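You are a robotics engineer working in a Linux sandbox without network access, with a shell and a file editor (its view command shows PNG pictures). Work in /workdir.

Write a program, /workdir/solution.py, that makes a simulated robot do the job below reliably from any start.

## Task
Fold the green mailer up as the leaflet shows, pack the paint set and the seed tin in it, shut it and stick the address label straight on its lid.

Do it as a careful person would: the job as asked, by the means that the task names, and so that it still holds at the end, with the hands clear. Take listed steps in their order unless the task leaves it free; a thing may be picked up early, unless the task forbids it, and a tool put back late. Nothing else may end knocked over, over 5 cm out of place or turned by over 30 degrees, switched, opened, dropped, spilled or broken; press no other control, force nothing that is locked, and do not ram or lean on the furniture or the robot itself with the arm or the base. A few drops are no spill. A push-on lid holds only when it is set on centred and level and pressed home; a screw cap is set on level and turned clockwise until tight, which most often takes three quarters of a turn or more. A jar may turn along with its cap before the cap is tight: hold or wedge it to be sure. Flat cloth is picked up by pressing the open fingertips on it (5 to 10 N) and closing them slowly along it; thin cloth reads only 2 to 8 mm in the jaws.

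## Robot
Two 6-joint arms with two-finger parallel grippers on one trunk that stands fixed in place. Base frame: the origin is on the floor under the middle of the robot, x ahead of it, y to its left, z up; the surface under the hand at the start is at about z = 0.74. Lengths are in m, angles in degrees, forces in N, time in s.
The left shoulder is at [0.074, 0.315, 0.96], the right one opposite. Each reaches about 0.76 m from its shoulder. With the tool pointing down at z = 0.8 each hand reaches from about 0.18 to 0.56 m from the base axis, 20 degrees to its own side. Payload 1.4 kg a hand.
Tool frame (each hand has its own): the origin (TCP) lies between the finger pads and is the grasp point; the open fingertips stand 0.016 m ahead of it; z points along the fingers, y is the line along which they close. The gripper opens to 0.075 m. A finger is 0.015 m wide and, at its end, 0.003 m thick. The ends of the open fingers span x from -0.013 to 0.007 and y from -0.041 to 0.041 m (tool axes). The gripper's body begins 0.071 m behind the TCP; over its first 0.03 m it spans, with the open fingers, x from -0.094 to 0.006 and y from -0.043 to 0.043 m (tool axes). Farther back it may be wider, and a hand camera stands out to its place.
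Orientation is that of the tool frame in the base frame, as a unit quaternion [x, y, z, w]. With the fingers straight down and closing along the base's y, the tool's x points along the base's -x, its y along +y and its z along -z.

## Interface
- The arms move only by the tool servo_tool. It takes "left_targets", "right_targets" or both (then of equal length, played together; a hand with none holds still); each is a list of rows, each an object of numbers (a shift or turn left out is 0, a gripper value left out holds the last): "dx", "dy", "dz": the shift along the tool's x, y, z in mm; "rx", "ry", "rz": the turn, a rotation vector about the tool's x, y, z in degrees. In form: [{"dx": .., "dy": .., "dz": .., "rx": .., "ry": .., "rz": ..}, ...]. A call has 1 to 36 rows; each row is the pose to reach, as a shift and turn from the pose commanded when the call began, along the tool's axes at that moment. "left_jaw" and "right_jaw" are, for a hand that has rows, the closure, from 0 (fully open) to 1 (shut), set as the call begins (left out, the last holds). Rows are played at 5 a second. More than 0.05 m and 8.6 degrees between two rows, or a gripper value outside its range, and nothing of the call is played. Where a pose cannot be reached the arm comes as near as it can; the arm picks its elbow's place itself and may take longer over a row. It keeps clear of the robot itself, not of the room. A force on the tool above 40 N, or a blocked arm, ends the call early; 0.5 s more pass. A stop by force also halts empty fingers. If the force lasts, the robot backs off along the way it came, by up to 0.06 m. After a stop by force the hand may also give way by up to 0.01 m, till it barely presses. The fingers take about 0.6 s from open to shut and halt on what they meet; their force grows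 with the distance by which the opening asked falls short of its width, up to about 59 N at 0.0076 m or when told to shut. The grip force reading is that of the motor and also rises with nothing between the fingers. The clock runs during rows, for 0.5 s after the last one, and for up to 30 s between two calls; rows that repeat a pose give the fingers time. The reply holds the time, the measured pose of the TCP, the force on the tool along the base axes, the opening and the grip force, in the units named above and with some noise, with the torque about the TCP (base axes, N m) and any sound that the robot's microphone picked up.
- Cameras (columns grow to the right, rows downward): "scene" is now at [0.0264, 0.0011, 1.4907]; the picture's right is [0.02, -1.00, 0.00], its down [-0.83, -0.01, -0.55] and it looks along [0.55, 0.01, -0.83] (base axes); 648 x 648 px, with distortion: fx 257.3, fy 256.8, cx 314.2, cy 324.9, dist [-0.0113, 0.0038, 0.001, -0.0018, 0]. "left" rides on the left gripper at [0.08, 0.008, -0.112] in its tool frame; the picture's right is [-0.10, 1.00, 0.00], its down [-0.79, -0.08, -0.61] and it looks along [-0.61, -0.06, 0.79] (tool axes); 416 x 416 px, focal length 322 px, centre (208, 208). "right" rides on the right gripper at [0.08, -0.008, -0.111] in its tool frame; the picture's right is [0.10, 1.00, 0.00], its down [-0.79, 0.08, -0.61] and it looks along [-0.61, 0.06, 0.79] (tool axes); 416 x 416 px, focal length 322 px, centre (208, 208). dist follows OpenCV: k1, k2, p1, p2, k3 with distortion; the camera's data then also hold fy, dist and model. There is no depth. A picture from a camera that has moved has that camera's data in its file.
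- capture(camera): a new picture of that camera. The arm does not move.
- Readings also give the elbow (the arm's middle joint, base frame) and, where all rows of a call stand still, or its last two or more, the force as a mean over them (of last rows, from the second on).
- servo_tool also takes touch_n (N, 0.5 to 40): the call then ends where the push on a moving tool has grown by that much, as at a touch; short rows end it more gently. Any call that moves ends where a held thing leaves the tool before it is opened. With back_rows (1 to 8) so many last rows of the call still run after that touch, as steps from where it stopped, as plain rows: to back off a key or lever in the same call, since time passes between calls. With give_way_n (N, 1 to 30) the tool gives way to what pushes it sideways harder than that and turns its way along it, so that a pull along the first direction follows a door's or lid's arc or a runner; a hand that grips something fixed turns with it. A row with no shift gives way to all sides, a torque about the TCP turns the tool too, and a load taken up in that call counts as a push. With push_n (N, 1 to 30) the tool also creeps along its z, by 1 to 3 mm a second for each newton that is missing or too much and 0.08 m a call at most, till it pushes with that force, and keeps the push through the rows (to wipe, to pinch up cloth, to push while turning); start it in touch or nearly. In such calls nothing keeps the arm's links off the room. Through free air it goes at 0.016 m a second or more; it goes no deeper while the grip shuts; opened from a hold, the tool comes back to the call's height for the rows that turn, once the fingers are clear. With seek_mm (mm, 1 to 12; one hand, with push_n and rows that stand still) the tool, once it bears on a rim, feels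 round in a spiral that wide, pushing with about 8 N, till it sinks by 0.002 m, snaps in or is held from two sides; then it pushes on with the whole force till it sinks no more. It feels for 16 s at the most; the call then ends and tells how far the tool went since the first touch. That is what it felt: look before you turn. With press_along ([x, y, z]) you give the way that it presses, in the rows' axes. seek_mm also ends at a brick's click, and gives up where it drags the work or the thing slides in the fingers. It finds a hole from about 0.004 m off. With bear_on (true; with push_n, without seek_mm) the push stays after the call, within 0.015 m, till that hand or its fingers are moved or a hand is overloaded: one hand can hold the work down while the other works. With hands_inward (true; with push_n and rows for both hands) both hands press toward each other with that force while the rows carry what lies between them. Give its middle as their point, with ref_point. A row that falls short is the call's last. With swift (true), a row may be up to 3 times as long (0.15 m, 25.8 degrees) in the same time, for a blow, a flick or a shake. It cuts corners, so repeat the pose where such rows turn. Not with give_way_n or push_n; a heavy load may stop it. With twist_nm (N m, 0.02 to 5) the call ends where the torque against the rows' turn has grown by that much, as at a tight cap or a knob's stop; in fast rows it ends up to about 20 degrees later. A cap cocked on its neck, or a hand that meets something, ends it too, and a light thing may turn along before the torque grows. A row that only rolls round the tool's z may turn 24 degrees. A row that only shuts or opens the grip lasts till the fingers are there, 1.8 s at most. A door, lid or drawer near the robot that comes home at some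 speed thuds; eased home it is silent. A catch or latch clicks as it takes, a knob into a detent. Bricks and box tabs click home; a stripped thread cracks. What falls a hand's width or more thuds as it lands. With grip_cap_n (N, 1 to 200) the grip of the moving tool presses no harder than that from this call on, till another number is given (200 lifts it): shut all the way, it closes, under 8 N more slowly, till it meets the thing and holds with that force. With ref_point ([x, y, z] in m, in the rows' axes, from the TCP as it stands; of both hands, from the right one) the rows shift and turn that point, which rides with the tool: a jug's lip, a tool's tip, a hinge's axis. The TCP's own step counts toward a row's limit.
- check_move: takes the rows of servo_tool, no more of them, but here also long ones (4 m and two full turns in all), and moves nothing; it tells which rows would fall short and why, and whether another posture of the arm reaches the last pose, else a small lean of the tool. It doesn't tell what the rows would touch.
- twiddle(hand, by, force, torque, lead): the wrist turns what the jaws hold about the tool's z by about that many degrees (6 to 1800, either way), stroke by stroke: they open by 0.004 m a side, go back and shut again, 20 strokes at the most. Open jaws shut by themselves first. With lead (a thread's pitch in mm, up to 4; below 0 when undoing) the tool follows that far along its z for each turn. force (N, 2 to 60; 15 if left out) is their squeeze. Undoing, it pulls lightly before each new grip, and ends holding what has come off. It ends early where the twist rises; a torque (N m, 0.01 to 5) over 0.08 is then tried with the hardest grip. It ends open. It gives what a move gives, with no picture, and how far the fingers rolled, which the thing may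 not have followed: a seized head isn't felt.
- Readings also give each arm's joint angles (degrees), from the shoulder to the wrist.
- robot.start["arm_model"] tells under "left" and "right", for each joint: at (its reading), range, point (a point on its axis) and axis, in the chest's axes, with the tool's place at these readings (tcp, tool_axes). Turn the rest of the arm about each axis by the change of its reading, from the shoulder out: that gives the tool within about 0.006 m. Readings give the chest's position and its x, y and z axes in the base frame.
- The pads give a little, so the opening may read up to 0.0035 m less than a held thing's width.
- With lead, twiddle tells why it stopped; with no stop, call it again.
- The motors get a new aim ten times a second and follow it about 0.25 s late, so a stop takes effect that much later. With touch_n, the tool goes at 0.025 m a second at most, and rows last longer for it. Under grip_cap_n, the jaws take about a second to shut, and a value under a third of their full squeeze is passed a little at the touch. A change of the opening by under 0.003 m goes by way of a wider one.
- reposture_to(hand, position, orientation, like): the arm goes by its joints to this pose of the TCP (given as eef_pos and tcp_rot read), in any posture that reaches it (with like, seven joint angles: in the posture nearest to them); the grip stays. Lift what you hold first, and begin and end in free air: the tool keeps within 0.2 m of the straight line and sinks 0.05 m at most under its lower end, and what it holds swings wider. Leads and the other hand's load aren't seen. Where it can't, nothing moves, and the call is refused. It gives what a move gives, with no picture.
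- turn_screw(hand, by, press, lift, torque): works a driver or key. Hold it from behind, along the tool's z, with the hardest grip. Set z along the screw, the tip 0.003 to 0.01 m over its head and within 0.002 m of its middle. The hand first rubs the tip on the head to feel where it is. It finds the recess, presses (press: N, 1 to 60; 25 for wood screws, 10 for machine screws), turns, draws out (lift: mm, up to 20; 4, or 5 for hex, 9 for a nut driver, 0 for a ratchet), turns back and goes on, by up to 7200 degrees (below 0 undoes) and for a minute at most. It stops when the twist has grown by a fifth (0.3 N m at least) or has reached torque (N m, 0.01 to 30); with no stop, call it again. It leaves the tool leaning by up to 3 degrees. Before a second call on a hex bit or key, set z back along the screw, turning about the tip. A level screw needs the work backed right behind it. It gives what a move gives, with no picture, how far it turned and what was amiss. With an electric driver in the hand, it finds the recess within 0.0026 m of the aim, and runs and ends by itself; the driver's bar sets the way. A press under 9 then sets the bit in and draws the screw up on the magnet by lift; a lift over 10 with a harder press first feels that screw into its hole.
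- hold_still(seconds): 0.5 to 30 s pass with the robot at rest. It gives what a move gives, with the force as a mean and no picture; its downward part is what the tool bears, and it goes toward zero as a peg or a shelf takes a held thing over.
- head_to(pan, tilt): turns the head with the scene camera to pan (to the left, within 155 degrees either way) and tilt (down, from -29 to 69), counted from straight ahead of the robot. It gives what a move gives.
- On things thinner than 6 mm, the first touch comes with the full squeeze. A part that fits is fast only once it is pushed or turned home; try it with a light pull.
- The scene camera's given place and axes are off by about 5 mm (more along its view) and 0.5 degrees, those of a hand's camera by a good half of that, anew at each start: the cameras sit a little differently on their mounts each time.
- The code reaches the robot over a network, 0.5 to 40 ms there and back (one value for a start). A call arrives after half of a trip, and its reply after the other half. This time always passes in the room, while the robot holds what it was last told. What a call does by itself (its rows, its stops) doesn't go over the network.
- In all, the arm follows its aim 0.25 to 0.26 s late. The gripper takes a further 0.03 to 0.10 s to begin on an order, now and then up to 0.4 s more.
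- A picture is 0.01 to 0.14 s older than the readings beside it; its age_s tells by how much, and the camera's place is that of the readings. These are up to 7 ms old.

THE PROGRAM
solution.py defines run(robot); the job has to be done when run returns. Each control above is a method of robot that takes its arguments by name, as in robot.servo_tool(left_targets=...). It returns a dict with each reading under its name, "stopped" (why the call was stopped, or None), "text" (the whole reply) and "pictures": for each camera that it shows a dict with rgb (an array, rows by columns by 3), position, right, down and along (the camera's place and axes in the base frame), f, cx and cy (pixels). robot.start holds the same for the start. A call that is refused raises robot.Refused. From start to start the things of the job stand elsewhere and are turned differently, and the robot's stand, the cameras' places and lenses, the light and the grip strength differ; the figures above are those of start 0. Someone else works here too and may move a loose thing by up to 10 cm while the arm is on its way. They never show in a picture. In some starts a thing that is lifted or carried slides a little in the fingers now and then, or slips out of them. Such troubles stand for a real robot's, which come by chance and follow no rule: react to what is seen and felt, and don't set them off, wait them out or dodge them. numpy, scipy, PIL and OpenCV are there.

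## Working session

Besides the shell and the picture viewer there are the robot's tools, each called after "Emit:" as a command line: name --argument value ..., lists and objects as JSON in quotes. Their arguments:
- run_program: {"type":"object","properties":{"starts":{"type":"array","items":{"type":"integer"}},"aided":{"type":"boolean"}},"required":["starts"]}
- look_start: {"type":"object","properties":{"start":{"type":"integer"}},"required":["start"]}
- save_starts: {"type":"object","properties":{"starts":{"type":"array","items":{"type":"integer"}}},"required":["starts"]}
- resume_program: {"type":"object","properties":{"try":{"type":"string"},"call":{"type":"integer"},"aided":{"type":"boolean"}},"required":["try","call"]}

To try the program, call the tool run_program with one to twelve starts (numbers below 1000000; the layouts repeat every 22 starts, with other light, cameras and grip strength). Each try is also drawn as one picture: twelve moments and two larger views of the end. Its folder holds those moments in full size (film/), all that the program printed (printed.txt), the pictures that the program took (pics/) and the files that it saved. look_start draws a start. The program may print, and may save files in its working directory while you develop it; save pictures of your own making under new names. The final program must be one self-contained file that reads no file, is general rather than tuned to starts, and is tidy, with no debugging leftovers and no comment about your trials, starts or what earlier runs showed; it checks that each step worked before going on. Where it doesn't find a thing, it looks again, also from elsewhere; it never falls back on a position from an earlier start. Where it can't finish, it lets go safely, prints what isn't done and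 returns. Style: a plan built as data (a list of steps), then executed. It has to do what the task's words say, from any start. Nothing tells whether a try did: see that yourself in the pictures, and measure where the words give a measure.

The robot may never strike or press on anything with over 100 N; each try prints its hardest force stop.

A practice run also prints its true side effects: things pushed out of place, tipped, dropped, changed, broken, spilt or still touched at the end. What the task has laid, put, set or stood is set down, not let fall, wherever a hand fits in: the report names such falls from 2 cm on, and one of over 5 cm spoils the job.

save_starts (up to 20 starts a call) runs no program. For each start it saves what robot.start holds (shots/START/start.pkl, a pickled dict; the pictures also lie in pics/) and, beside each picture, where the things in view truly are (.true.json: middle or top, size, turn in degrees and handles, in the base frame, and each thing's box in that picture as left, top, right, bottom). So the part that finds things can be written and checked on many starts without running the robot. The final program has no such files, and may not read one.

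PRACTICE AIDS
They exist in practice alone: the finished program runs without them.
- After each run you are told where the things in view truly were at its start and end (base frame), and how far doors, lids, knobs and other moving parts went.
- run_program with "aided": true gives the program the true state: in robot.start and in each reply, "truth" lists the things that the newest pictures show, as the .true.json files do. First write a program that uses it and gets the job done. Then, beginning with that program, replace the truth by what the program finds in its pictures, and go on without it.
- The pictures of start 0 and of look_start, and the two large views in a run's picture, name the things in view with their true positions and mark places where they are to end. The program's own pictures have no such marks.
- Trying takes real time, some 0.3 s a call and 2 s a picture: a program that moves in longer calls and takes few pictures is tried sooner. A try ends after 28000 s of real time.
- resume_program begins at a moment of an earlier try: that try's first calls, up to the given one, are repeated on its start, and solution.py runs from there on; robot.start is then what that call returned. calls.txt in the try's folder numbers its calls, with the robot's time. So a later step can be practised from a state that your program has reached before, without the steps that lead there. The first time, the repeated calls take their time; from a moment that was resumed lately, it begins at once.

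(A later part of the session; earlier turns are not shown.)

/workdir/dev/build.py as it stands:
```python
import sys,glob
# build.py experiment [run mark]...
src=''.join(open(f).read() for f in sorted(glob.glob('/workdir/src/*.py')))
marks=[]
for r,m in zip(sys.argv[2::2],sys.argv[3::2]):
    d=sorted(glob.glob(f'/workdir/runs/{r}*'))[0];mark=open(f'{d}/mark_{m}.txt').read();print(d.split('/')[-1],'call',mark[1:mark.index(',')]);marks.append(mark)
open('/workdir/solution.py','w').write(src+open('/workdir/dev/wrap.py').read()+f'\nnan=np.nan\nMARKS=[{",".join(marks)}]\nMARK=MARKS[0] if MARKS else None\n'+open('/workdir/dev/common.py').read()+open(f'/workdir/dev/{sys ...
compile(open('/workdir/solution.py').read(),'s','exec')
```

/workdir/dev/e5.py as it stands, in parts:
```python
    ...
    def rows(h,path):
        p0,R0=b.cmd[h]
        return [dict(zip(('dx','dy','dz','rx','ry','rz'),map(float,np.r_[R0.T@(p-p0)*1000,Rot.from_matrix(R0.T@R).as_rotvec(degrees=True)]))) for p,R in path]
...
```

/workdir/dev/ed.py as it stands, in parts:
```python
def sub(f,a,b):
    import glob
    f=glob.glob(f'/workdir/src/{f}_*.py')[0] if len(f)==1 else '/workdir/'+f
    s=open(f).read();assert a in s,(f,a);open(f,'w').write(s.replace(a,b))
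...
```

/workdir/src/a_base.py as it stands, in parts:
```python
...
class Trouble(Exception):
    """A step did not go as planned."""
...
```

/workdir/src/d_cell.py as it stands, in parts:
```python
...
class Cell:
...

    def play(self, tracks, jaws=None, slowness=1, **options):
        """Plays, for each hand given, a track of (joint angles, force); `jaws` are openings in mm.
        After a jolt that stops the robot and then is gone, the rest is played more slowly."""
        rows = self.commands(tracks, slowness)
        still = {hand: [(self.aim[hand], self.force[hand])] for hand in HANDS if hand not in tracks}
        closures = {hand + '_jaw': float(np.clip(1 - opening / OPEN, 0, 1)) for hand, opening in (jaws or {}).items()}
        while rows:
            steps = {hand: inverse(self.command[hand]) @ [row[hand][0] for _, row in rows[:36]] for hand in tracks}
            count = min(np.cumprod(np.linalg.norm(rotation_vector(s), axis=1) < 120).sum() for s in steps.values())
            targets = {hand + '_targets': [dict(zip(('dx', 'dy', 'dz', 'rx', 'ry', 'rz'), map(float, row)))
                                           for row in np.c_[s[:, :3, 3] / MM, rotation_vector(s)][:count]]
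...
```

```bash
cd /workdir && cat src/k_plan.py src/e_survey.py; cat dev/r1.py dev/all.py r.sh
```

```text
# ----------------------------------------------------------------------------------------- plan

# Where the mailer should lie: about this x (mm) and yaw, and so far (mm) from the table's edge.
# It is left at a place that suits the step unless that is odder than `leeway`.
Station = namedtuple('Station', 'x yaw footing leeway')
NEAR, REARING, FOLDING = Station(345, -90, 15, 0.3), Station(405, -85, 105, 0.3), Station(405, -90, 70, 0.3)
SHUTTING, LABELLING = Station(430, -90, 70, 0.6), Station(430, -90, 60, 3)

# creases: for each, the least angle that shows success, and the usual one. proof: a further test.
# needs: earlier steps that must still hold. hides: creases out of sight afterwards. ease: the strain
# above which a better place for the mailer is sought. Unless `vital`, a failed step is passed over.
Step = namedtuple('Step', 'what action args station creases needs proof hides ease vital',
                  defaults=[(), None, {}, (), lambda cell: True, (), 1.2, True])


def make_plan():
    wings = [hand + ' lid wing' for hand in HANDS]
    plan = [
        Step('find everything on the table', survey),
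        *[Step(f'calibrate the {hand} arm', calibrate, [hand]) for hand in HANDS],
        Step('prise a lid wing up', prise_wing, ['left'], NEAR, {wings[0]: (14, 25)}),
        Step('crease the front wall', crease_front, ['left'], REARING, {FRONT: (20, 36)}, ['prise a lid wing up'], ease=1.8),
        Step('crease the back wall', raise_back, ['left'], FOLDING, {BACK: (28, 45)}, ['prise a lid wing up'], ease=1.8),
        Step('stand the front wall up', stand_front, ['left'], FOLDING, {FRONT: (74, 83)}),
        Step('stand the back wall up', stand_back, ['left'], FOLDING, {BACK: (74, 83), 'lid': (-20, 4)}, ease=1.5),
        *[Step(f'fold the {hand} {end} ear in', fold_ear, [hand, end + ' wall'], FOLDING, {f'{hand} {end} ear': (70, 82)})
          for hand in HANDS for end in ('back', 'front')],
        *[Step(f'prise the {hand} side up', prise_side, [hand], FOLDING, {hand + ' inner wall': (10, 18)}) for hand in HANDS]]
    for hand in HANDS:
        outer, top, inner, *ears = side_panels(hand)
        plan += [
            Step(f'raise the {hand} side', raise_side, [hand], FOLDING, {outer: (35, 54), top: (0, 32), inner: (38, 54)},
                 [*[f'fold the {ear} in' for ear in ears], f'prise the {hand} side up']),
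            Step(f'roll the {hand} side in', roll_side, [hand], FOLDING, {outer: (75, 90), top: (0, 80), inner: (155, 180)}, ease=1.6),
            Step(f"click the {hand} side's tabs home", seat_side, [hand], None, {inner: (155, 180)}, [f'roll the {hand} side in'],
                 lambda cell, inner=inner: inner in cell.locked, vital=False)]
    for name in GIFTS:
        plan += [
            Step(f'find the {name}', locate, ['left', name], proof=lambda cell, name=name: name in cell.found),
            Step(f'bring the {name} within reach', draw_nearer, ['left', name], needs=[f'find the {name}'],
                 proof=partial(within_reach, hand='left', name=name)),
            Step(f'pack the {name}', pack, ['left', name], SHUTTING, needs=[f'bring the {name} within reach'],
                 proof=lambda cell, name=name: name in cell.packed, ease=1.6)]
    return plan + [
        *[Step(f'fold the {wing} in', fold_wing, [hand], SHUTTING, {wing: (78, 88)}, ease=2) for hand, wing in zip(HANDS, wings)],
        Step('crease the tuck flap', fold_flap, ['left'], SHUTTING, {FLAP: (35, 52), 'lid': (-20, 0)}, ease=2),
        Step('lower the lid', lower_lid, ['left'], SHUTTING, {'lid': (35, 48)}, [f'fold the {wing} in' for wing in wings], ease=2),
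        Step('tuck the flap in', tuck_flap, ['left'], None, {'lid': (64, 75), FLAP: (0, 97)}, hides=[FLAP, FRONT, BACK, *wings]),
        Step('press the lid shut', press_lid, ['left'], None, {'lid': (86, 94), FLAP: (0, 86)}),
        Step('find the label', locate_label, ['right'], proof=lambda cell: LABEL in cell.found),
        Step('stick the label on the lid', stick_label, ['right'], LABELLING, needs=['find the label'], ease=1.8),
        Step('press the label down', press_label, [], LABELLING, ease=2, vital=False),
        Step('leave the lid shut', press_lid, ['left'], None, {'lid': (86, 94)}, proof=lambda cell: cell.mailer['lid'] >= 86)]


def imagined(cell, mailer):
    twin = copy(cell)
    twin.mailer = mailer
    return twin


def choose_place(cell, step, strain_here):
    """Where the mailer should lie for the step, which is rehearsed at the likeliest places."""
    mailer, station = cell.mailer, step.station
    least = cell.table_edge / MM + station.footing

    def oddness(x, y, yaw):
        return ((x - max(station.x, least)) / 70) ** 2 + ((y + 10) / 200) ** 2 + (wrap(yaw - station.yaw) / 45) ** 2 + lack(x, least - 15, least)

    odd = oddness(mailer['x'], mailer['y'], mailer['yaw'])
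    if strain_here < step.ease and odd < station.leeway:
        return mailer
    places = np.stack(np.meshgrid(*PLACES.values(), indexing='ij'), -1).reshape(-1, 3)
    odds = oddness(*places.T) + lack(clearances(cell)[0].ravel(), 0.002, 0.025) ** 2
    best, least_cost, fresh = mailer, strain_here + odd - 0.3, np.ones(len(places), bool)
    for count in range(40):
        number = np.where(fresh, odds, np.inf).argmin()
        if odds[number] > least_cost or count > 0 and least_cost < step.ease + count / 12:
            break
        there = mailer.changed(dict(zip(PLACES, map(float, places[number]))))
        cost = next(step.action(imagined(cell, there), *step.args)) + odds[number]
        if cost < least_cost:
            best, least_cost = there, cost
        fresh &= np.linalg.norm((places - places[number]) / (28, 45, 9), axis=1) > 1 + count / 30
    return best


def let_go(cell):
    """Takes the hands off the mailer and puts back what they carry."""
    for hand in HANDS:
        with suppress(Trouble, cell.robot.Refused):
            cell.move({hand: [cell.pose(hand)]}, jaws={} if hand in cell.taken_from else {hand: min(cell.grip(hand) + 15, OPEN)})
            if not cell.idle(hand):
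                pose, arm = cell.pose(hand), cell.arms[hand]
                exits = np.array([above(pose, up) @ shift(0, 0, -back * MM) for up, back in ((40, 0), (25, 25), (5, 40), (15, 0))])
                q = arm.joints(exits)
                cell.move({hand: [exits[np.where(arm.slack(q) > 1, cell.room(hand, q, 0, cell.mailer), -1).argmax()]]})
    for hand, way in list(cell.taken_from.items()):
        with suppress(Trouble, cell.robot.Refused):
            if cell.grip(hand) > 10 or way.opening < OPEN:
                cell.travel(hand, above(way.pose, 40))
                cell.move({hand: [way]})
            cell.release(hand, way.opening)
            cell.move({hand: [cell.aimed(hand) @ shift(0, 0, -0.04)]})


class Foreman:
    """Carries a plan out, checking each step and trying it again where it has failed."""

    TRIES = 4

    def __init__(self, cell, plan):
        self.cell, self.steps = cell, {step.what: step for step in plan}
        self.tried, self.finished, self.failures = set(), set(), Counter()

    def bent(self, step):
        return all(self.cell.mailer[name] >= least for name, (least, _) in step.creases.items())

    def holds(self, step):
        if step.proof is not Step._field_defaults['proof']:
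            return step.proof(self.cell)
        return step.what in (self.tried if step.creases else self.finished) and self.bent(step)

    def prepare(self, step):
        """The step's action, planned and ready, with the mailer at a place that suits it."""
        action = step.action(self.cell, *step.args)
        worst = next(action)
        if step.station and (place := choose_place(self.cell, step, worst)) is not self.cell.mailer:
            slide(self.cell, place)
            observe(self.cell)
            action = step.action(self.cell, *step.args)
            worst = next(action)
        if worst > 5:
            raise Trouble('the hands have no room for it')
        return action

    def act(self, step):
        action = self.prepare(step)
        self.tried.add(step.what)
        perform(action)
        self.finished.add(step.what)

    def inspect(self, step):
        """Matches the pictures with the mailer as the step should leave it, failing that as it was before."""
        cell, before = self.cell, self.cell.mailer
        cell.mailer = before.changed({name: usual for name, (_, usual) in step.creases.items() if step.what in self.tried})
        views = watch(cell)
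        observe(cell, views, step.hides)
        if self.bent(step):
            cell.locked.update(step.hides)
        else:
            cell.mailer = before.changed({key: cell.mailer[key] for key in PLACES})
            observe(cell, views)

    def attempt(self, step):
        for part in [self.act] + [self.inspect] * bool(step.creases or step.station):
            try:
                part(step)
            except (Trouble, self.cell.robot.Refused) as trouble:
                print(f'While trying to {step.what}: {trouble}')
                let_go(self.cell)

    def ensure(self, step):
        """Whether the step holds in the end."""
        while not self.holds(step):
            if self.failures[step.what] >= self.TRIES or any(
                    not self.ensure(need) and need.vital for need in map(self.steps.get, step.needs)):
                return False
            if not self.holds(step):
                self.attempt(step)
                self.failures[step.what] += not self.holds(step)
        return True

    def carry_out(self):
        """Gives the steps that are not done."""
        undone = list(self.steps)
        for step in self.steps.values():
            if self.ensure(step):
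                undone.remove(step.what)
            elif step.vital or not all(self.holds(self.steps[need]) for need in step.needs):
                break
        return undone


def run(robot):
    cell = Cell(robot)
    undone = Foreman(cell, make_plan()).carry_out()
    let_go(cell)
    with suppress(Trouble, robot.Refused):
        cell.park()
    print('Not done: ' + '; '.join(undone) if undone else 'The mailer is folded, packed, shut and labelled.')


# --------------------------------------------------------------------------------------- survey

def look_round(cell, wanted):
    """Notes what the head sees on the table, from further places till `wanted(view)` holds."""
    cell.park()
    for pan, tilt in ((0, 58), (20, 50), (-20, 50), (0, 66)):
        cell.reply = cell.robot.head_to(pan=pan, tilt=tilt)
        view = cell.look('scene')
        cell.table_edge, things = find_surroundings(view)
        cell.blocks.update({name: thing for name, thing in things.items() if name not in cell.packed})
        if wanted(view):
            return view
    raise Trouble('the mailer, the board, the label and the leaflet are not all in sight')


def survey(cell):
    """Finds everything, and from the flat mailer's known size how the head's camera sits."""
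    yield 0
    view = look_round(cell, lambda view: {BOARD, LABEL, 'leaflet'} <= set(cell.blocks) and find_blank(view))
    given, blank = view.pose, find_blank(view)

    def model(numbers):
        return ([given @ rigid(numbers[:3] * MM, numbers[3:6])],
                blank.changed({key: blank[key] + n for key, n in zip(('x', 'y', 'yaw'), numbers[6:])}))

    numbers, _ = fit_rims([view], model, [4, 4, 6, 0.5, 0.5, 0.5, 20, 20, 10], (6, 3, 2, 2))
    cell.mailer = model(numbers)[1]
    cell.scene_error = cell.scene_error @ inverse(given) @ view.pose


def calibrate(cell, hand):
    """Learns what the arm's readings miss from its camera's pictures of the flat mailer."""
    yield 0
    arm, random, count = cell.arms[hand], RANDOM, 6000
    poses = (shift(cell.mailer.at(0, 50, 0)[:3, 3] + random.uniform((-0.15, -0.17, 0.06), (0.1, 0.17, 0.15), (count, 3)))
             @ turn('z', random.uniform(-130, 130, count)) @ DOWN
             @ turn('y', random.uniform(-30, 40, count)) @ turn('x', random.uniform(-50, 50, count)))
    q = arm.joints(poses)
    frames = cell.mailer.stack()
    rims = apply(inverse(poses @ cell.mounts[hand]), placed(frames, RIM_PANEL, RIM_POINT)[RIM_ACROSS < 0])
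    right, down = np.moveaxis(rims[..., :2] / np.maximum(rims[..., 2:], 1e-3), -1, 0)
    seen = ((np.abs(right) < 0.6) & (down > -0.6) & (down < 0.1)).sum(1)
    q = q[(arm.slack(q) > 6) & (cell.room(hand, q, 0, cell.mailer) > 0.04) & (seen > 90)]
    chosen = [cell.aim[hand]]
    for _ in range(13):
        chosen.append(q[np.linalg.norm((q[:, None] - chosen) * [2, 2, 1, 1, 1.5, 0.6], axis=2).min(1).argmax()])
    views = []
    for q in sorted(chosen[1:], key=lambda q: q[5]):
        cell.travel(hand, arm.pose(q), 0)
        views.append(cell.look(hand))
    cell.park(hand)
    before, cell.mailer = cell.mailer, fit_mailer([cell.look('scene')], cell.mailer, [])
    if np.abs(before.pose - cell.mailer.pose)[:3, 3].max() > 3 * MM:
        raise Trouble('the mailer has been moved')
    cell.mailer, q = before, np.array([view.joints for view in views])
    error, agreeing = fit_rims(views, lambda numbers: (cell.eye(hand, q, numbers), cell.mailer),
                               arm.SPREAD, (60, 60, 40, 20, 12, 6, 4, 3))
    if np.median(agreeing) < 50:
        raise Trouble(f"the {hand} hand's pictures do not match the mailer")
    arm.error = error
_sj=Cell.set_jaws
def sj(s,h,*a,**k):
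    _sj(s,h,*a,**k);peek(s,' .jaws',h,cams=[h])
Cell.set_jaws=sj
def main(cell):
    DETAIL.extend(['roll_side','seat_side'])
    Foreman.TRIES=1
    work(cell,stop="right side's tabs")
def main(cell):
    DETAIL.extend(['raise_side','roll_side','seat_side','fold_flap','lower_lid','tuck_flap','press_lid'])
    WAITS.extend(['fold_wing'])
    work(cell)
cat $(ls -d runs/* | tail -1)/out.txt | sed 's/^[0-9]* #[0-9]* *//;s/\.roll_side //' | grep -v 'follow\|unpress [rl].*w0 *$\|  way\|hold' | cut -c1-190 | head -${1:-60}
```

```bash
cd /workdir && ls runs/082_start10 && sed -n '655,680p' runs/082_start10/calls.txt | cut -c1-330; echo; cat runs/081_start10/out.txt | cut -c1-200 | head -70
```

```text
calls.txt
film
film.png
mark_632.txt
out.txt
pics
printed.txt
solution.py
views.pkl
655 1082.2 s check_move
656 1083.7 s servo_tool
657 1083.7 s capture
658 1083.7 s check_move
659 1084.6 s servo_tool
660 1084.6 s capture
661 1084.6 s check_move
662 1085.7 s servo_tool
663 1085.7 s check_move
664 1087.9 s servo_tool
665 1087.9 s check_move
666 1089.3 s servo_tool
667 1089.3 s check_move
668 1091.0 s servo_tool
669 1091.0 s check_move
670 1092.1 s servo_tool
671 1092.1 s check_move
672 1093.3 s servo_tool
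673 1093.3 s capture
674 1093.3 s check_move
675 1094.8 s servo_tool
676 1094.8 s capture
677 1094.9 s check_move
678 1095.6 s servo_tool
679 1095.6 s capture
680 1095.6 s check_move

== 1062s #632 roll_side left 
  strain 0.7 
1067 #637  .roll_side r[79,2,66] e[1,0,-1] F[0.2,-0.1,-5.2] w65 x=397 y=-39 yaw=-85 F=78 B=74 Li=45 Lw=30 Rfe=89 Rbe=86 Rt=6 Ri=18
1075 #642  .roll_side l[-89,-2,76] e[8,0,11] F[1.8,0.8,-1.5] w45 Lfe=89 Lbe=89 Lo=88 Lt=38 Li=48
1076 #645  .roll_side l[-77,-2,67] e[4,-1,3] F[3.2,0.1,-1.6] w42 Lfe=106 Lbe=103 Lo=93 Lt=51 Li=66
1078 #648  .roll_side r[79,1,60] e[0,1,1] F[-0.1,-0.3,-7.5] w39 y=-43 Lfe=93 Lbe=91 Lo=90 Lt=55 Li=70 Rfe=96 Rbe=91
1080 #651  .roll_side l[-76,-6,59] e[5,-4,1] F[2.3,1.0,-5.0] w32 Lfe=90 Lt=81 Li=99
1082 #654  .roll_side r[80,0,54] e[2,0,-5] F[0.3,-0.5,-6.2] w16 y=-46 Lt=90 Li=105 Rfe=98 Rbe=88
1083 #657  .roll_side l[-75,-8,52] e[6,-6,-2] F[0.8,0.6,-4.1] w28 Lt=99 Li=125
   stop 1084.2 stopped in row 2 (left hand): the held thing left the tool; the commanded pose is now the  ['perform', 'roll_side']
1087 #664  .roll_side l[-75,-8,50] e[9,-6,0] F[0.3,1.0,-3.8] w23 F=90 Li=142 Rfe=89 Rbe=86
   stop 1087.7 stopped in row 2 (left hand): the held thing left the tool; the commanded pose is now the  ['perform', 'roll_side']
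1091 #671  .roll_side l[-75,-7,47] e[11,-5,0] F[0.4,1.0,-3.0] w19 y=-48 Li=156 Rbe=84
1116 #675  .wait l[-75,-7,47] e[11,-5,0] F[0.3,0.8,-2.7] w19 r[82,-1,53] e[4,-1,-6] F[-0.7,0.2,-6.0] w16 
1118 #678  .roll_side l[-73,-4,40] e[10,-3,3] F[0.1,0.9,-2.7] w23 Lo=89
1118 #681  .roll_side l[-70,-3,29] e[11,-2,3] F[-0.3,0.7,-2.3] w28 Lbe=90
1121 #684  .roll_side l[-78,-2,31] e[2,2,3] F[-0.7,-0.5,0.3] w9 Lt=70 Li=180 Rbe=85
1122 #687  .jaws l[-77,-2,31] e[2,2,3] F[-0.7,-0.4,0.2] w10 
While trying to roll the left side in: left hand would fall short: row 8, 9, 10, 11, 12 (row 8: the arm would meet the robot's body; short by 0.004 m and 1.0 degrees; no clear posture reaches the last
  at perform roll_side move_ move play
1123 #691  .let_go l[-72,-1,33] e[5,1,2] F[-1.3,-0.6,0.9] w24 Li=160
1125 #694  .let_go l[-72,-21,73] e[2,-2,-3] F[-1.3,-0.8,1.7] w25 x=391 yaw=-82 tilt=4 B=91 Lo=86 Lt=63 Li=136 Rfe=91 Ro=4
1126 #697  .let_go r[80,-1,61] e[-2,0,8] F[-0.5,0.8,-1.6] w31 tilt=1 B=83 Lt=59 Li=119 Ro=1
1128 #700  .let_go r[98,-3,100] e[0,-2,-4] F[1.0,-0.3,2.4] w31 y=-59 F=83 Lfe=87 Lo=77 Lt=57 Li=115
  seen x=390 y=-60 yaw=-81 F=83 B=82 tuck=3 Lfe=101 Lbe=30 Lo=52 Lt=80 Li=115 Lw=34 Rfe=87 Rbe=83 Ro=3 Ri=13 | Lfe+17 Ri-5 Lt+24 Lbe-55
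  seen Lfe=89 Lbe=81 Lt=32 | Lt-24
  FAILED
GAVE UP roll the left side in
1146 #712  .let_go l[-221,17,225] e[1,-1,0] F[-0.5,0.4,0.1] w40 y=-61 Lfe=84 Lbe=85 Lo=55 Li=113
1146 #715  .let_go r[148,-67,236] e[0,0,0] F[0.1,-0.0,0.0] w46 
```

```bash
cd /workdir && cat dev/wrap.py dev/common.py | head -220
```

```text
# ===== development wrapper =====
import pickle, sys, traceback, base64, zlib, time
np.set_printoptions(suppress=True, linewidth=200, precision=1)
SH={'front wall':'F','back wall':'B','lid':'lid','tuck flap':'tuck'}
for s_ in HANDS:
    for n_,k_ in (('front ear','fe'),('back ear','be'),('outer wall','o'),('wall top','t'),('inner wall','i'),('lid wing','w')): SH[s_+' '+n_]=s_[0].upper()+k_
class Spy:
    def __init__(s, r): s.r=r; s.start=r.start; s.Refused=r.Refused; s.n=0; s.truth={}; s.pics=[]; s.t=0; s.fresh=[]; s.note(r.start)
    def note(s, o):
        s.t=o.get('t',s.t)
        if o.get('truth') is not None:
            s.fresh=[t['name'] for t in o['truth']]
            for t in o['truth']: s.truth[t['name']]=t
    def __getattr__(s, k):
        def f(**kw):
            s.n+=1; o=getattr(s.r,k)(**kw); s.note(o)
            for line in o['text'].splitlines():
                if any(w in line for w in ('click','thud','sound','heard','crack')): print('   sound',s.t,line[:100])
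            if o.get('stopped'): print('   stop',s.t,o['stopped'][:90],[f.name for f in traceback.extract_stack() if f.name not in('f','play','move','move_')][-2:])
            return o
        return f
def true_mailer(cell):
    T=cell.robot.truth; m=Mailer(cell.mailer or {})
    for n in SH:
        if 'green mailer '+n in cell.robot.fresh: m[n]=T['green mailer '+n]['now']
    for h in HANDS:
        if f'green mailer {h} inner wall' in cell.robot.fresh: m[h+' inner wall']+=T.get(f'green mailer {h} wall top',{'now':0})['now']
    if 'green mailer' in cell.robot.fresh:
        t=T['green mailer']; d=getattr(cell,'gauge',(0,0,0)); m.update(x=t['centre'][0]*1000+d[0],y=t['centre'][1]*1000+d[1],yaw=t['yaw']+d[2],tilt=t['tilt'])
    m.fresh=[n for n in SH if 'green mailer '+n in cell.robot.fresh]+['x','y','yaw','tilt']*('green mailer' in cell.robot.fresh)
    return m
LAST=Mailer()
def brief(m):
    c=[n for n in ('x','y','yaw','tilt',*SH) if n in m.fresh and abs(m[n]-LAST[n])>1.4];LAST.update({n:m[n] for n in c})
    return ' '.join(f"{SH.get(n,n)}={m[n]:.0f}" for n in c)
def show(cell, tag='', *hands):
    s=f"{cell.robot.t:.0f} #{cell.robot.n} {tag} "; I=inverse(cell.mailer.pose)
    for h in hands:
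        s+=f"{h[0]}{np.round(apply(I@cell.pose(h),TIP)/MM).astype(int).tolist()} e{np.round(I[:3,:3]@(apply(cell.pose(h),TIP)-apply(cell.aimed(h),TIP))/MM).astype(int).tolist()} F{np.round(I[:3,:3]@cell.push(h),1).tolist()} w{cell.grip(h):.0f} "
    print((s+(brief(true_mailer(cell)) if cell.robot.truth else '')).replace(', ',','))
_look=Cell.look
def look_(s,c):
    v=_look(s,c); s.robot.pics.append(dict(n=s.robot.n,cam=c,picture={k:x for k,x in v.lens.items() if k!='rgb'},pose=v.pose,balls=[s.arms[h].balls(s.joints(h),s.grip(h)) for h in HANDS],mailer=dict(s.mailer or {}),true=dict(true_mailer(s)),truth=dict(s.robot.truth),fresh=s.robot.fresh,tool={h:s.pose(h) for h in HANDS})); return v
Cell.look=look_
def plain(v):
    if isinstance(v,Mailer): return ('@M',{k:float(x) for k,x in v.items()})
    if isinstance(v,Block): return ('@B',plain(v.pose),plain(v.size))
    if isinstance(v,Arm): return ('@A','left' if v.foot[1,3]>0 else 'right',plain(v.error))
    if isinstance(v,Way): return ('@W',*map(plain,v))
    if isinstance(v,set): return ('@S',sorted(v))
    if isinstance(v,np.ndarray): return ('@N',v.tolist())
    if isinstance(v,np.generic): return v.item()
    if isinstance(v,dict): return {k:plain(x) for k,x in v.items()}
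    if isinstance(v,(list,tuple,set)): return [plain(x) for x in v]
    return v
def rich(v):
    if isinstance(v,tuple):
        if v[0]=='@M': return Mailer(v[1])
        if v[0]=='@B': return Block(rich(v[1]),rich(v[2]))
        if v[0]=='@W': return Way(*map(rich,v[1:]))
        if v[0]=='@S': return set(v[1])
        if v[0]=='@N': return np.array(v[1])
        a=Arm(v[1]); a.error=rich(v[2]); return a
    if isinstance(v,dict): return {k:rich(x) for k,x in v.items()}
    if isinstance(v,list): return [rich(x) for x in v]
    return v
def mark(cell,name):
    open(f'mark_{name}.txt','w').write(repr((cell.robot.n,plain({k:v for k,v in cell.__dict__.items() if k not in('robot','reply')}))))
    show(cell,'== '+str(name))
final_run=run
def run(robot):
    spy=Spy(robot); out=sys.stdout; sys.stdout=open('out.txt','w',buffering=1)
    try:
        if MARKS:
            MARK=min(MARKS,key=lambda m:sum(np.linalg.norm(rich(m[1]['command'])[h][:3,3]-robot.start[h+'_eef_pos']) for h in HANDS)) if 'left_eef_pos' in robot.start else MARKS[0]
            if len(MARKS)>1 and 'left_eef_pos' not in robot.start:
                o=robot.hold_still(seconds=0.5);MARK=min(MARKS,key=lambda m:sum(np.linalg.norm(rich(m[1]['command'])[h][:3,3]-o[h+'_eef_pos']) for h in HANDS));MARK=(MARK[0]+1,MARK[1])
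            cell=Cell.__new__(Cell); cell.__dict__.update(rich(MARK[1])); cell.__dict__.setdefault("clicks",0); cell.unsure=set(cell.__dict__.get("unsure",HANDS)); cell.locked=set(cell.__dict__.get("locked",[])); cell.robot=spy; cell.reply=robot.start; spy.n=MARK[0]
            if 'left_eef_pos' not in robot.start: cell.wait(0.5)
        else: cell=Cell(spy)
        main(cell)
    except Exception: print([(f.name,f.lineno) for f in traceback.extract_tb(sys.exc_info()[2])][1:], repr(sys.exc_info()[1])[:400])
    sys.stdout.close(); sys.stdout=out
    pickle.dump(spy.pics,open('views.pkl','wb'))
def peek(cell,tag,*hands,cams=('scene',),keep=False):
    F=[]
    for c in cams:
        cell.look(c);F+=cell.robot.fresh;cell.robot.fresh=F
        if cell.robot.truth: cell.seen=true_mailer(cell)
        if keep and cell.robot.truth: cell.mailer=cell.seen
    show(cell,tag,*hands)
def att(cell,pose):
    R=inverse(cell.mailer.pose)[:3,:3]@pose[:3,:3];z=-R[:,2]
    return f"[lean{np.degrees(np.arccos(min(1,z[2]))):.0f}@{np.degrees(np.arctan2(z[1],z[0])):.0f} cam@{np.degrees(np.arctan2(R[1,0],R[0,0])):.0f}]"
def told(cell,tag,plan):
    ways,hold,c=plan;A=[att(cell,w.pose) for w in ways]
    print(tag,f'strain {c:.2f} hold',att(cell,hold.pose),(apply(inverse(cell.mailer.pose)@hold.pose,TIP)/MM).round()[:2],'push',*[a for i,a in enumerate(A) if i==0 or a!=A[i-1]]);return ways,hold
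def terms(cell,hand,way,mailer,others):
    arm,o=cell.arms[hand],cell.arms[OTHER[hand]];q=arm.joints(way.pose);led=q+arm.lead(q,way.force)
    s=np.minimum(q-arm.LOW,arm.HIGH-q);c,r=arm.balls(np.nan_to_num(q),0);add=np.r_[np.repeat([0.1,0.016,0.011,0.005],2),np.zeros(len(r)-8)]
    G={'table':c[:,2]-TABLE+add-r,**{k:b.distance(c)-r for k,b in cell.blocks.items()},**{SH.get(n,n):mailer.distance(c,[p for p in PANELS if p!=n])+add-r for n in PANELS}}
    k=min(G,key=lambda k:G[k].min())
    ap=min([min(cell.apart({hand:q,OTHER[hand]:o.joints(w.pose)},dict(left=0,right=0)),cell.apart({hand:led,OTHER[hand]:o.joints(w.pose)+o.lead(o.joints(w.pose),w.force)},dict(left=0,right=0))) for w in others]+[1])
    return f"{att(cell,way.pose)} J{s.argmin()+1}:{s.min():.0f} {k}#{G[k].argmin()}:{G[k].min()/MM:.0f} ap{ap/MM:.0f} sag{np.linalg.norm((arm.read_pose(led)-arm.read_pose(q))[:3,3])/MM:.0f}"
_pp=plan_pair
def plan_pair(cell,hand,touches,*a,**k):
    ways,hold,c=_pp(cell,hand,touches,*a,**k)
    C=[strain(cell,hand,w.pose[None],w.force,[t.mailer],[hold])[0] for w,t in zip(ways,touches)]
    for i in sorted(np.argsort(C)[-2:]):
        if C[i]>0.6: print(f'   way{i} {C[i]:.1f}',terms(cell,hand,ways[i],touches[i].mailer,[hold]))
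    C=[strain(cell,OTHER[hand],hold.pose[None],hold.force,[t.mailer],ways)[0] for t in touches[k.get('held',slice(None))]];i=np.argmax(C)
    if C[i]>0.6: print(f'   hold{i} {C[i]:.1f}',terms(cell,OTHER[hand],hold,touches[i].mailer,ways))
    told(cell,sys._getframe(2).f_code.co_name,(ways,hold,c))
    return ways,hold,c
def told(cell,tag,plan):
    ways,hold,c=plan;A=[att(cell,ways[i].pose) for i in np.linspace(0,len(ways)-1,4).astype(int)]
    print(tag,f'strain {c:.2f} hold',att(cell,hold.pose),(apply(inverse(cell.mailer.pose)@hold.pose,TIP)/MM).round()[:2],'push',*[a for i,a in enumerate(A) if i==0 or a!=A[i-1]]);return ways,hold

DETAIL=[];WAITS=[]
_move=Cell.move
def move_(s,ways,*a,**k):
    _move(s,ways,*a,**k);who=sys._getframe(1).f_code.co_name;up=sys._getframe(2).f_code.co_name
    if any(d in (who,up,NOW[0]) for d in DETAIL): peek(s,' .'+who,*ways,cams=list(ways))
    else: s.robot.fresh=[];show(s,' .'+who,*ways)
Cell.move=move_
_wait=Cell.wait
def wait_(s,t):
    _wait(s,t)
    if t>1 and s.mailer: peek(s,' .wait',*HANDS,cams=['scene',*HANDS] if NOW[0] in DETAIL+WAITS else [NOW[1]])
Cell.wait=wait_
NOW=['','scene']
_observe=observe
def observe(cell,views=None,hidden=()):
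    _observe(cell,views,hidden);T={};m=cell.mailer
    for p in cell.robot.pics[-3:]:
        p['watch']=f'{NOW[0]}{cell.robot.n}'
        T.update({n:v for n,v in p['true'].items() if n in('x','y','yaw') and 'green mailer' in p['fresh'] or 'green mailer '+n in p['fresh']})
    c=[n for n in ('x','y','yaw',*SH) if abs(m[n]-SEEN[n])>3];SEEN.update({n:m[n] for n in c})
    print('  seen',*[f'{SH.get(n,n)}={m[n]:.0f}' for n in c],'|',*[f'{SH.get(n,n)}{m[n]-T[n]:+.0f}' for n in T if abs(wrap(m[n]-T[n]))>5])
SEEN=Mailer()
_choose=choose_place
def choose_place(cell,step,c):
    t=time.process_time();out=sys.stdout;sys.stdout=open('/dev/null','w')
    try: p=_choose(cell,step,c)
    finally: sys.stdout=out
    print(f'  strain {c:.1f}',*([] if p is cell.mailer else ['-> slide',*[round(p[k]) for k in PLACES]]),f'({time.process_time()-t:.0f}s)'*(time.process_time()-t>1));return p
choose_place_=choose_place
_attempt=Foreman.attempt
def attempt_(s,step):
    c=s.cell;NOW[:]=step.action.__name__,(step.args[0] if step.args else 'scene')
    c.boss=[s.tried,s.finished,TOP[0]];name=f'{c.robot.n}'
    open(f'mark_{name}.txt','w').write(repr((c.robot.n,plain({k:v for k,v in c.__dict__.items() if k not in('robot','reply')}))))
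    print(f'== {c.robot.t:.0f}s #{name}',NOW[0],*step.args,'RETRY'*(step.what in s.tried))
    _attempt(s,step)
    if step.action is survey and c.mailer and 'green mailer' in c.robot.truth:
        t=c.robot.truth['green mailer'];m=c.mailer;c.gauge=(m['x']-t['centre'][0]*1000,m['y']-t['centre'][1]*1000,0);print('  gauge',np.round(c.gauge),'edge',round(c.table_edge,3),list(c.blocks))
    if step.action is calibrate: print('  .',c.arms[step.args[0]].error.round(1))
    if not s.holds(step): print('  FAILED')
Foreman.attempt=attempt_
TOP=['']
_let_go=let_go
def let_go(cell):
    if sys.exc_info()[2]: print('  at',*[f.name for f in traceback.extract_tb(sys.exc_info()[2])][2:])
    _let_go(cell)
def work(cell,stop=None):
    f=Foreman(cell,make_plan());names=list(f.steps)
    if hasattr(cell,'boss'): f.tried,f.finished,first=cell.boss;names=names[names.index(first):]
    for n in names:
        TOP[0]=n
        if not f.ensure(f.steps[n]):
            print('GAVE UP',n)
            if f.steps[n].vital: break
        if stop and stop in n: return
    else: print('ALL DONE',round(cell.robot.t),'cpu',round(time.process_time()))
    let_go(cell);watch(cell);cell.park()
_tow=tow
def tow(cell,grips,path_from):
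    n=cell.robot.n;a=Mailer(cell.mailer)
    _tow(cell,grips,path_from);m=cell.mailer;t=true_mailer(cell)
    print('  tow',*[(apply(g,TIP)/MM).round().astype(int)[:2].tolist() for g in grips.values()],f'{(cell.robot.n-n-10)//3}x ->',*[round(m[k]) for k in PLACES],*[f'({k}{wrap(m[k]-t[k]):+.0f})' for k in PLACES if abs(wrap(m[k]-t[k]))>4])
def upright(cell,hand,point):
    d=point[:2]-cell.arms[hand].foot[:2,3]
    return shift(point)@turn('z',np.degrees(np.arctan2(d[1],d[0])))@DOWN@turn('y',-np.clip((np.linalg.norm(d)-0.36)*150,8,40))@shift(0,0,-0.016)
def drag(cell,goal,spots={'left':(-125,20),'right':(125,20)}):
    goal=cell.mailer.changed(goal)
    P={h:upright(cell,h,cell.mailer.at(*spots[h],CARD)[:3,3]) for h in HANDS};F=np.array([0,0,-5.])
    G={h:upright(cell,h,goal.at(*spots[h],CARD)[:3,3]) for h in HANDS};D={h:F+2.8*unit(apply(G[h],TIP)-apply(P[h],TIP)) for h in HANDS}
    for h in HANDS: cell.travel(h,above(P[h],20),0)
    cell.move({h:[P[h],Way(P[h],F),Way(P[h],D[h]),Way(G[h],D[h])] for h in HANDS},speed=0.04)
    cell.move({h:[cell.pose(h),above(cell.pose(h),30)] for h in HANDS})
    cell.mailer=goal
QUIET=[]
def probe(cell,tag,hand):
    if not any(tag.startswith(q) for q in QUIET): peek(cell,tag,hand,cams=[hand])
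def do(cell,name,f,*a):
    f(cell,*a);k=len(cell.robot.pics);V=watch(cell);T={}
    cell.mailer=m=fit_mailer(V,cell.mailer,[n for n in STEP_TO if 'top' not in n and n not in cell.locked])
    for p in cell.robot.pics[k:]:
        p['watch']=name
        T.update({n:v for n,v in p['true'].items() if n in('x','y','yaw') and 'green mailer' in p['fresh'] or 'green mailer '+n in p['fresh']})
    if not T: cell.mailer=Mailer(p['mailer'])
    mark(cell,name);print('     misfit',*[f'{SH.get(n,n)}{m[n]-T[n]:+.0f}' for n in T if abs(m[n]-T[n])>4])
def true_block(cell,name):
    if name not in cell.robot.truth: return cell.blocks[name]
    t=cell.robot.truth[name];g=cell.gauge
    return Block(shift(np.array(t['centre'])+(g[0]*MM,g[1]*MM,0))@turn('z',t['yaw']),tuple(t['size']))
```

```bash
cd /workdir && cat dev/ed.py && python3 - <<'E'
import sys; sys.path.insert(0,'dev')
from ed import *
sub('d',"""    def play(self, tracks, jaws=None, slowness=1, **options):
        \"\"\"Plays, for each hand given, a track of (joint angles, force); `jaws` are openings in mm.
        After a jolt that stops the robot and then is gone, the rest is played more slowly.\"\"\"""",
"""    def play(self, tracks, jaws=None, slowness=1, patience=8, **options):
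        \"\"\"Plays, for each hand given, a track of (joint angles, force); `jaws` are openings in mm.
        After a jolt that stops the robot and then is gone, the rest is played more slowly. It is also
        played on where the robot stops because card slides between fingers that carry nothing.\"\"\"""")
sub('d',"""                jolt = re.search(r'row (\\d+) \\((\\w+) hand\\): the (force|held thing)', stopped)
                if not jolt or slowness > 2 or np.linalg.norm(self.reply[jolt[2] + '_force']) > 25:
                    raise Trouble(stopped)
                if jolt[3] == 'held thing' and self.arms[jolt[2]].load:
                    raise Trouble(stopped)
                first = rows[np.clip(int(jolt[1]) - 2, 0, count - 1)][0]
                self.play(still, slowness=3)
                return self.play({hand: track[first:] for hand, track in tracks.items()}, jaws, slowness + 1, **options)
""","""                why = re.search(r'row (\\d+) \\((\\w+) hand\\): the (force|held thing)', stopped)
                if not why or not patience or np.linalg.norm(self.reply[why[2] + '_force']) > 25:
                    raise Trouble(stopped)
                jolt = why[3] == 'force'
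                if slowness > 2 if jolt else self.arms[why[2]].load:
                    raise Trouble(stopped)
                first = rows[np.clip(int(why[1]) - 2 * jolt, 0, count - 1)][0]
                self.play(still, slowness=3)
                return self.play({hand: track[first:] for hand, track in tracks.items()}, jaws,
                                 slowness + jolt, patience - 1, **options)
""")
E
python3 dev/build.py r1 078_start10 632; OMP_NUM_THREADS=1 timeout 20 python3 dev/fake.py; head -5 tmp/out.txt
```

```text
def sub(f,a,b):
    import glob
    f=glob.glob(f'/workdir/src/{f}_*.py')[0] if len(f)==1 else '/workdir/'+f
    s=open(f).read();assert a in s,(f,a);open(f,'w').write(s.replace(a,b))
def put(f,name,text):
    """replace the top-level def"""
    import glob,re
    f=glob.glob(f'/workdir/src/{f}_*.py')[0] if len(f)==1 else '/workdir/'+f
    s=open(f).read();m=re.search(r'^def '+name+r'\(.*?(?=^\n\n\S|\Z)',s,re.S|re.M)
    text=text.strip('\n')+'\n'
    s=s[:m.start()]+text+s[m.end():] if m else s+'\n\n'+text
    open(f,'w').write(s)
078_start10 call 632
== 0s #632 roll_side left 
  strain 0.7 
4 #637  .roll_side r[88,-10,39] e[9,-11,-29] F[0.9,-0.1,0.9] w65 
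11 #642  .roll_side l[-86,-1,77] e[11,1,12] F[-0.8,-0.6,0.5] w45 
12 #645  .roll_side l[-69,-10,66] e[11,-8,2] F[-0.3,-0.3,0.3] w40 
13 #648  .roll_side r[90,-14,25] e[12,-14,-34] F[0.9,-0.1,0.9] w29 
15 #651  .roll_side l[-83,-19,42] e[-3,-18,-16] F[1.0,0.9,-1.2] w33 
16 #654  .roll_side r[90,-14,25] e[12,-14,-34] F[0.9,-0.1,0.9] w17 
16 #657  .roll_side l[-88,-21,33] e[-7,-20,-21] F[-0.2,-0.4,0.6] w28 
17 #660  .roll_side l[-86,-18,34] e[-2,-16,-16] F[-0.3,-0.6,1.1] w23 
18 #663  .roll_side l[-80,-12,37] e[5,-11,-10] F[-0.1,-0.4,0.7] w19 
43 #667  .wait l[-80,-12,37] e[5,-11,-10] F[-0.1,-0.4,0.7] w19 r[90,-14,25] e[12,-14,-34] F[0.9,-0.1,0.9] w17 
44 #670  .roll_side l[-78,-8,31] e[6,-7,-7] F[0.0,-0.3,0.5] w23 
45 #673  .roll_side l[-77,-7,21] e[4,-5,-6] F[0.1,-0.2,0.4] w28 
47 #676  .roll_side l[-87,-6,22] e[0,1,2] F[0.1,0.3,-0.6] w0 
48 #679  .jaws l[-87,-6,22] e[0,1,2] F[0.1,0.3,-0.6] w0 
50 #682  .roll_side l[-115,-35,-15] e[-29,-28,-30] F[-0.0,-0.7,1.8] w0 
52 #685  .roll_side l[-119,-37,-18] e[-4,-2,-3] F[0.0,-0.7,1.8] w0 
53 #688  .jaws l[-119,-37,-18] e[-4,-2,-3] F[0.0,-0.7,1.8] w30 
55 #691  .unpress l[-114,-34,58] e[1,1,3] F[0.1,0.6,-1.2] w30 
57 #694  .unpress r[78,2,87] e[-1,1,3] F[0.0,0.1,-0.2] w17 
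  seen x=394 y=20 yaw=-81 F=70 B=57 lid=14 tuck=46 Lfe=11 Lbe=-19 Lo=23 Lt=80 Li=45 Lw=10 Rfe=9 Ro=8 Ri=-21 Rw=7 |
  seen B=52 lid=19 Lo=34 Lt=32 Li=34 Rbe=4 Ro=11 Ri=-29 |
  FAILED
GAVE UP roll the left side in
64 #704  .let_go l[-146,4,232] e[0,1,3] F[0.9,-0.1,-0.5] w45 
64 #707  .let_go r[225,-82,238] e[0,-1,1] F[-0.7,0.6,-0.4] w32 
 cpu 8
== 0s #632 roll_side left 
  strain 0.7 
4 #637  .roll_side r[88,-10,39] e[9,-11,-29] F[0.9,-0.1,0.9] w65 
11 #642  .roll_side l[-86,-1,77] e[11,1,12] F[-0.8,-0.6,0.5] w45 
12 #645  .roll_side l[-69,-10,66] e[11,-8,2] F[-0.3,-0.3,0.3] w40 
```

Emit:
resume_program --try "078_start10" --call 632 --aided true

```text
start 10: the program ran to its end; ended at 1192 s after 108 calls; force stops 0; side effects: none; picture: runs/083_start10/film.png
truly, at the start (base frame, m): green mailer middle [0.39, -0.076, 0.741], turned -81.0 degrees; paint set middle [0.596, 0.186, 0.758], turned -95.0 degrees; green mailer inside top [0.394, -0.076, 0.743], turned -81.0 degrees; seed tin middle [0.507, 0.194, 0.758], turned -95.0 degrees; address label middle [0.379, -0.408, 0.815], turned -80.0 degrees; green mailer right front ear middle [0.322, -0.203, 0.741], turned to -0.0 degrees (shut 90.0, open 0.0); green mailer right outer wall middle [0.409, -0.2, 0.741], turned to -0.0 degrees (shut 90.0, open 0.0); green mailer right wall top middle [0.415, -0.234, 0.741], turned to 0.0 degrees (shut 90.0, open 0.0); green mailer right inner wall middle [0.42, -0.268, 0.741], turned to 0.0 degrees (shut 90.0, open 0.0); green mailer front wall middle [0.304, -0.09, 0.741], turned to 0.0 degrees (shut 90.0, open 0.0); green mailer right back ear middle [0.493, -0.177, 0.741], turned to 0.0 degrees (shut 90.0, open 0.0); label feeder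 middle [0.424, -0.4, 0.777], turned -80.0 degrees; green mailer back wall middle [0.477, -0.063, 0.741], turned to -0.0 degrees (shut 90.0, open 0.0); green mailer left front ear middle [0.287, 0.024, 0.741], turned to -0.0 degrees (shut 90.0, open 0.0); green mailer right lid wing middle [0.579, -0.154, 0.741], turned to 0.0 degrees (shut 90.0, open 0.0); green mailer left outer wall middle [0.371, 0.047, 0.741], turned to -0.0 degrees (shut 90.0, open 0.0)
truly, at the end (base frame, m): green mailer middle [0.402, -0.01, 0.741], turned -80.0 degrees; paint set middle [0.596, 0.186, 0.758], turned -95.0 degrees; green mailer inside top [0.406, -0.009, 0.743], turned -80.0 degrees; address label middle [0.379, -0.408, 0.815], turned -80.0 degrees; green mailer left wall top middle [0.387, 0.079, 0.805], turned to 86.9 degrees (shut 90.0, open 0.0); green mailer left inner wall middle [0.388, 0.075, 0.774], turned to 92.5 degrees (shut 90.0, open 0.0); green mailer left outer wall middle [0.386, 0.082, 0.773], turned to 89.6 degrees (shut 90.0, open 0.0); green mailer left lid wing middle [0.438, 0.1, 0.86], turned to 29.9 degrees (shut 90.0, open 0.0); green mailer left back ear middle [0.42, 0.085, 0.773], turned to 89.5 degrees (shut 90.0, open 0.0); green mailer front wall middle [0.347, -0.019, 0.773], turned to 91.2 degrees (shut 90.0, open 0.0); green mailer lid middle [0.467, 0.001, 0.859], turned to -0.7 degrees (shut 90.0, open 0.0); green mailer back wall middle [0.46, 0.0, 0.773], turned to 85.9 degrees (shut 90.0, open 0.0); green mailer tuck flap middle [0.474, 0.002, 0.942], turned to 0.1 degrees (shut 90.0, open 0.0); green mailer right front ear middle [0.387, -0.104, 0.771], turned to 89.6 degrees (shut 90.0, open 0.0); green mailer right back ear middle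 [0.451, -0.094, 0.773], turned to 86.2 degrees (shut 90.0, open 0.0); green mailer right lid wing middle [0.485, -0.103, 0.859], turned to 0.1 degrees (shut 90.0, open 0.0)
truly, parts that move: green mailer right front ear turns from 90 (shut) to 0 (open) degrees: -0 at the start, -0 to 95.5 on the way, 89.6 at the end; green mailer right outer wall turns from 90 (shut) to 0 (open) degrees: -0 at the start, -0 to 0.8 on the way, 0.6 at the end; green mailer right wall top turns from 90 (shut) to 0 (open) degrees: 0 at the start, 0 to 6.3 on the way, 6.2 at the end; green mailer right inner wall turns from 90 (shut) to 0 (open) degrees: 0 at the start, 0 to 12 on the way, 11.8 at the end; green mailer front wall turns from 90 (shut) to 0 (open) degrees: 0 at the start, 0 to 91.2 on the way, 91.2 at the end; green mailer right back ear turns from 90 (shut) to 0 (open) degrees: 0 at the start, 0 to 90.1 on the way, 86.2 at the end; green mailer back wall turns from 90 (shut) to 0 (open) degrees: -0 at the start, -0 to 85.9 on the way, 85.9 at the end; green mailer left front ear turns from 90 (shut) to 0 (open) degrees: -0 at the start, -0 to 106.1 on the way, 89.5 at the end
```

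```bash
cd /workdir; sh r.sh 90
```

```text
== 1062s #632 roll_side left 
  strain 0.7 
r[79,1,66] e[0,0,-1] F[0.4,-0.1,-5.0] w65 x=397 y=-39 yaw=-85 F=78 B=74 Li=45 Lw=30 Rfe=90 Rbe=86 Rt=6 Ri=18
l[-89,-1,75] e[8,0,10] F[0.9,-0.2,-0.0] w45 Lfe=89 Lbe=89 Lo=89 Lt=38 Li=48
l[-77,-2,68] e[4,0,4] F[3.4,0.1,-2.2] w42 Lfe=106 Lbe=103 Lo=93 Lt=50 Li=64 Rfe=92
r[77,1,63] e[-1,1,4] F[0.5,-0.3,-7.6] w49 y=-41 Lfe=105 Lbe=97 Lo=92 Lt=53 Li=68 Rfe=96 Rbe=90
l[-77,-3,61] e[4,-2,2] F[2.8,0.9,-5.3] w33 y=-43 Lfe=90 Lbe=90 Lt=77 Li=94
r[81,0,54] e[2,0,-5] F[0.3,-0.4,-5.9] w17 Rbe=86
l[-77,-4,55] e[5,-2,1] F[1.6,0.7,-5.1] w28 Lt=98 Li=118
l[-77,-4,53] e[7,-2,3] F[1.9,1.2,-5.6] w23 Lt=100 Li=135
   stop 1083.3 stopped in row 2 (left hand): the held thing left the tool; the commanded pose is now the  ['perform', 'roll_side']
l[-77,-3,52] e[8,-1,5] F[2.4,2.1,-6.6] w19 x=399 Lo=89 Lt=98 Li=149 Rfe=89
.wait l[-77,-3,52] e[8,-1,5] F[2.4,2.1,-6.5] w19 r[81,1,54] e[3,1,-5] F[0.1,-0.8,-6.0] w16 F=91
l[-75,-2,43] e[9,0,6] F[1.6,1.9,-5.7] w23 Li=152
l[-73,0,28] e[8,1,2] F[0.1,-0.5,-1.6] w28 y=-45 Li=156
l[-81,0,31] e[1,0,3] F[0.4,1.1,-2.2] w8 y=-47 Lt=71 Li=180 Rfe=92
.jaws l[-81,0,31] e[1,0,2] F[0.3,0.9,-2.2] w9 
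   sound 1118.4 heard: click, click
l[-81,-2,23] e[1,-2,0] F[0.1,1.1,-8.8] w10 B=86 Lt=81
l[-80,-1,26] e[1,2,3] F[0.7,0.9,-2.2] w10 
.jaws l[-78,-1,25] e[3,1,3] F[-0.1,0.3,-1.2] w31 
.unpress l[-81,-5,92] e[0,-3,-1] F[-0.0,0.7,-0.6] w31 
.unpress r[80,0,80] e[1,-1,-4] F[0.4,-0.3,1.5] w17 Rfe=90
  seen x=396 y=-45 yaw=-85 F=90 B=84 Lfe=96 Lbe=99 Lo=90 Lt=80 Li=180 Lw=31 Rfe=89 Rbe=86 Ro=3 Ri=14 | Lfe+6 Rt-6 Lbe+9
== 1135s #707 seat_side left 
.press l[-66,-10,61] e[-1,-2,-3] F[-0.9,-0.2,-12.1] w0 Lt=86
.wait l[-66,-10,61] e[-1,-2,-3] F[-1.0,-0.2,-12.0] w0 r[167,-64,236] e[-1,-2,1] F[0.2,0.0,0.4] w17 
  seen tuck=3 Lfe=90 Lbe=90 Lt=90 | Rt-6
== 1154s #726 raise_side right 
  strain 3.3 -> slide 400 -10 -80 (16s)
.tow l[-91,8,44] e[-1,0,-1] F[0.0,0.0,0.2] w36 
.tow l[-96,3,38] e[-6,-6,-7] F[0.1,-0.1,0.5] w9 
.tow l[-112,2,38] e[-6,-6,-7] F[-0.7,-0.1,0.5] w9 
.tow l[-102,7,38] e[-7,-6,-7] F[-0.7,-0.1,0.4] w9 
.tow l[-90,5,81] e[-1,1,0] F[-0.0,-0.1,0.3] w36 
[('main', 2374), ('work', 2326), ('ensure', 2134), ('attempt_', 2310), ('attempt', 2122), ('act', 2102), ('prepare', 2093), ('slide', 1601), ('tow', 2336), ('apply', 83)] TypeError('tuple in
```

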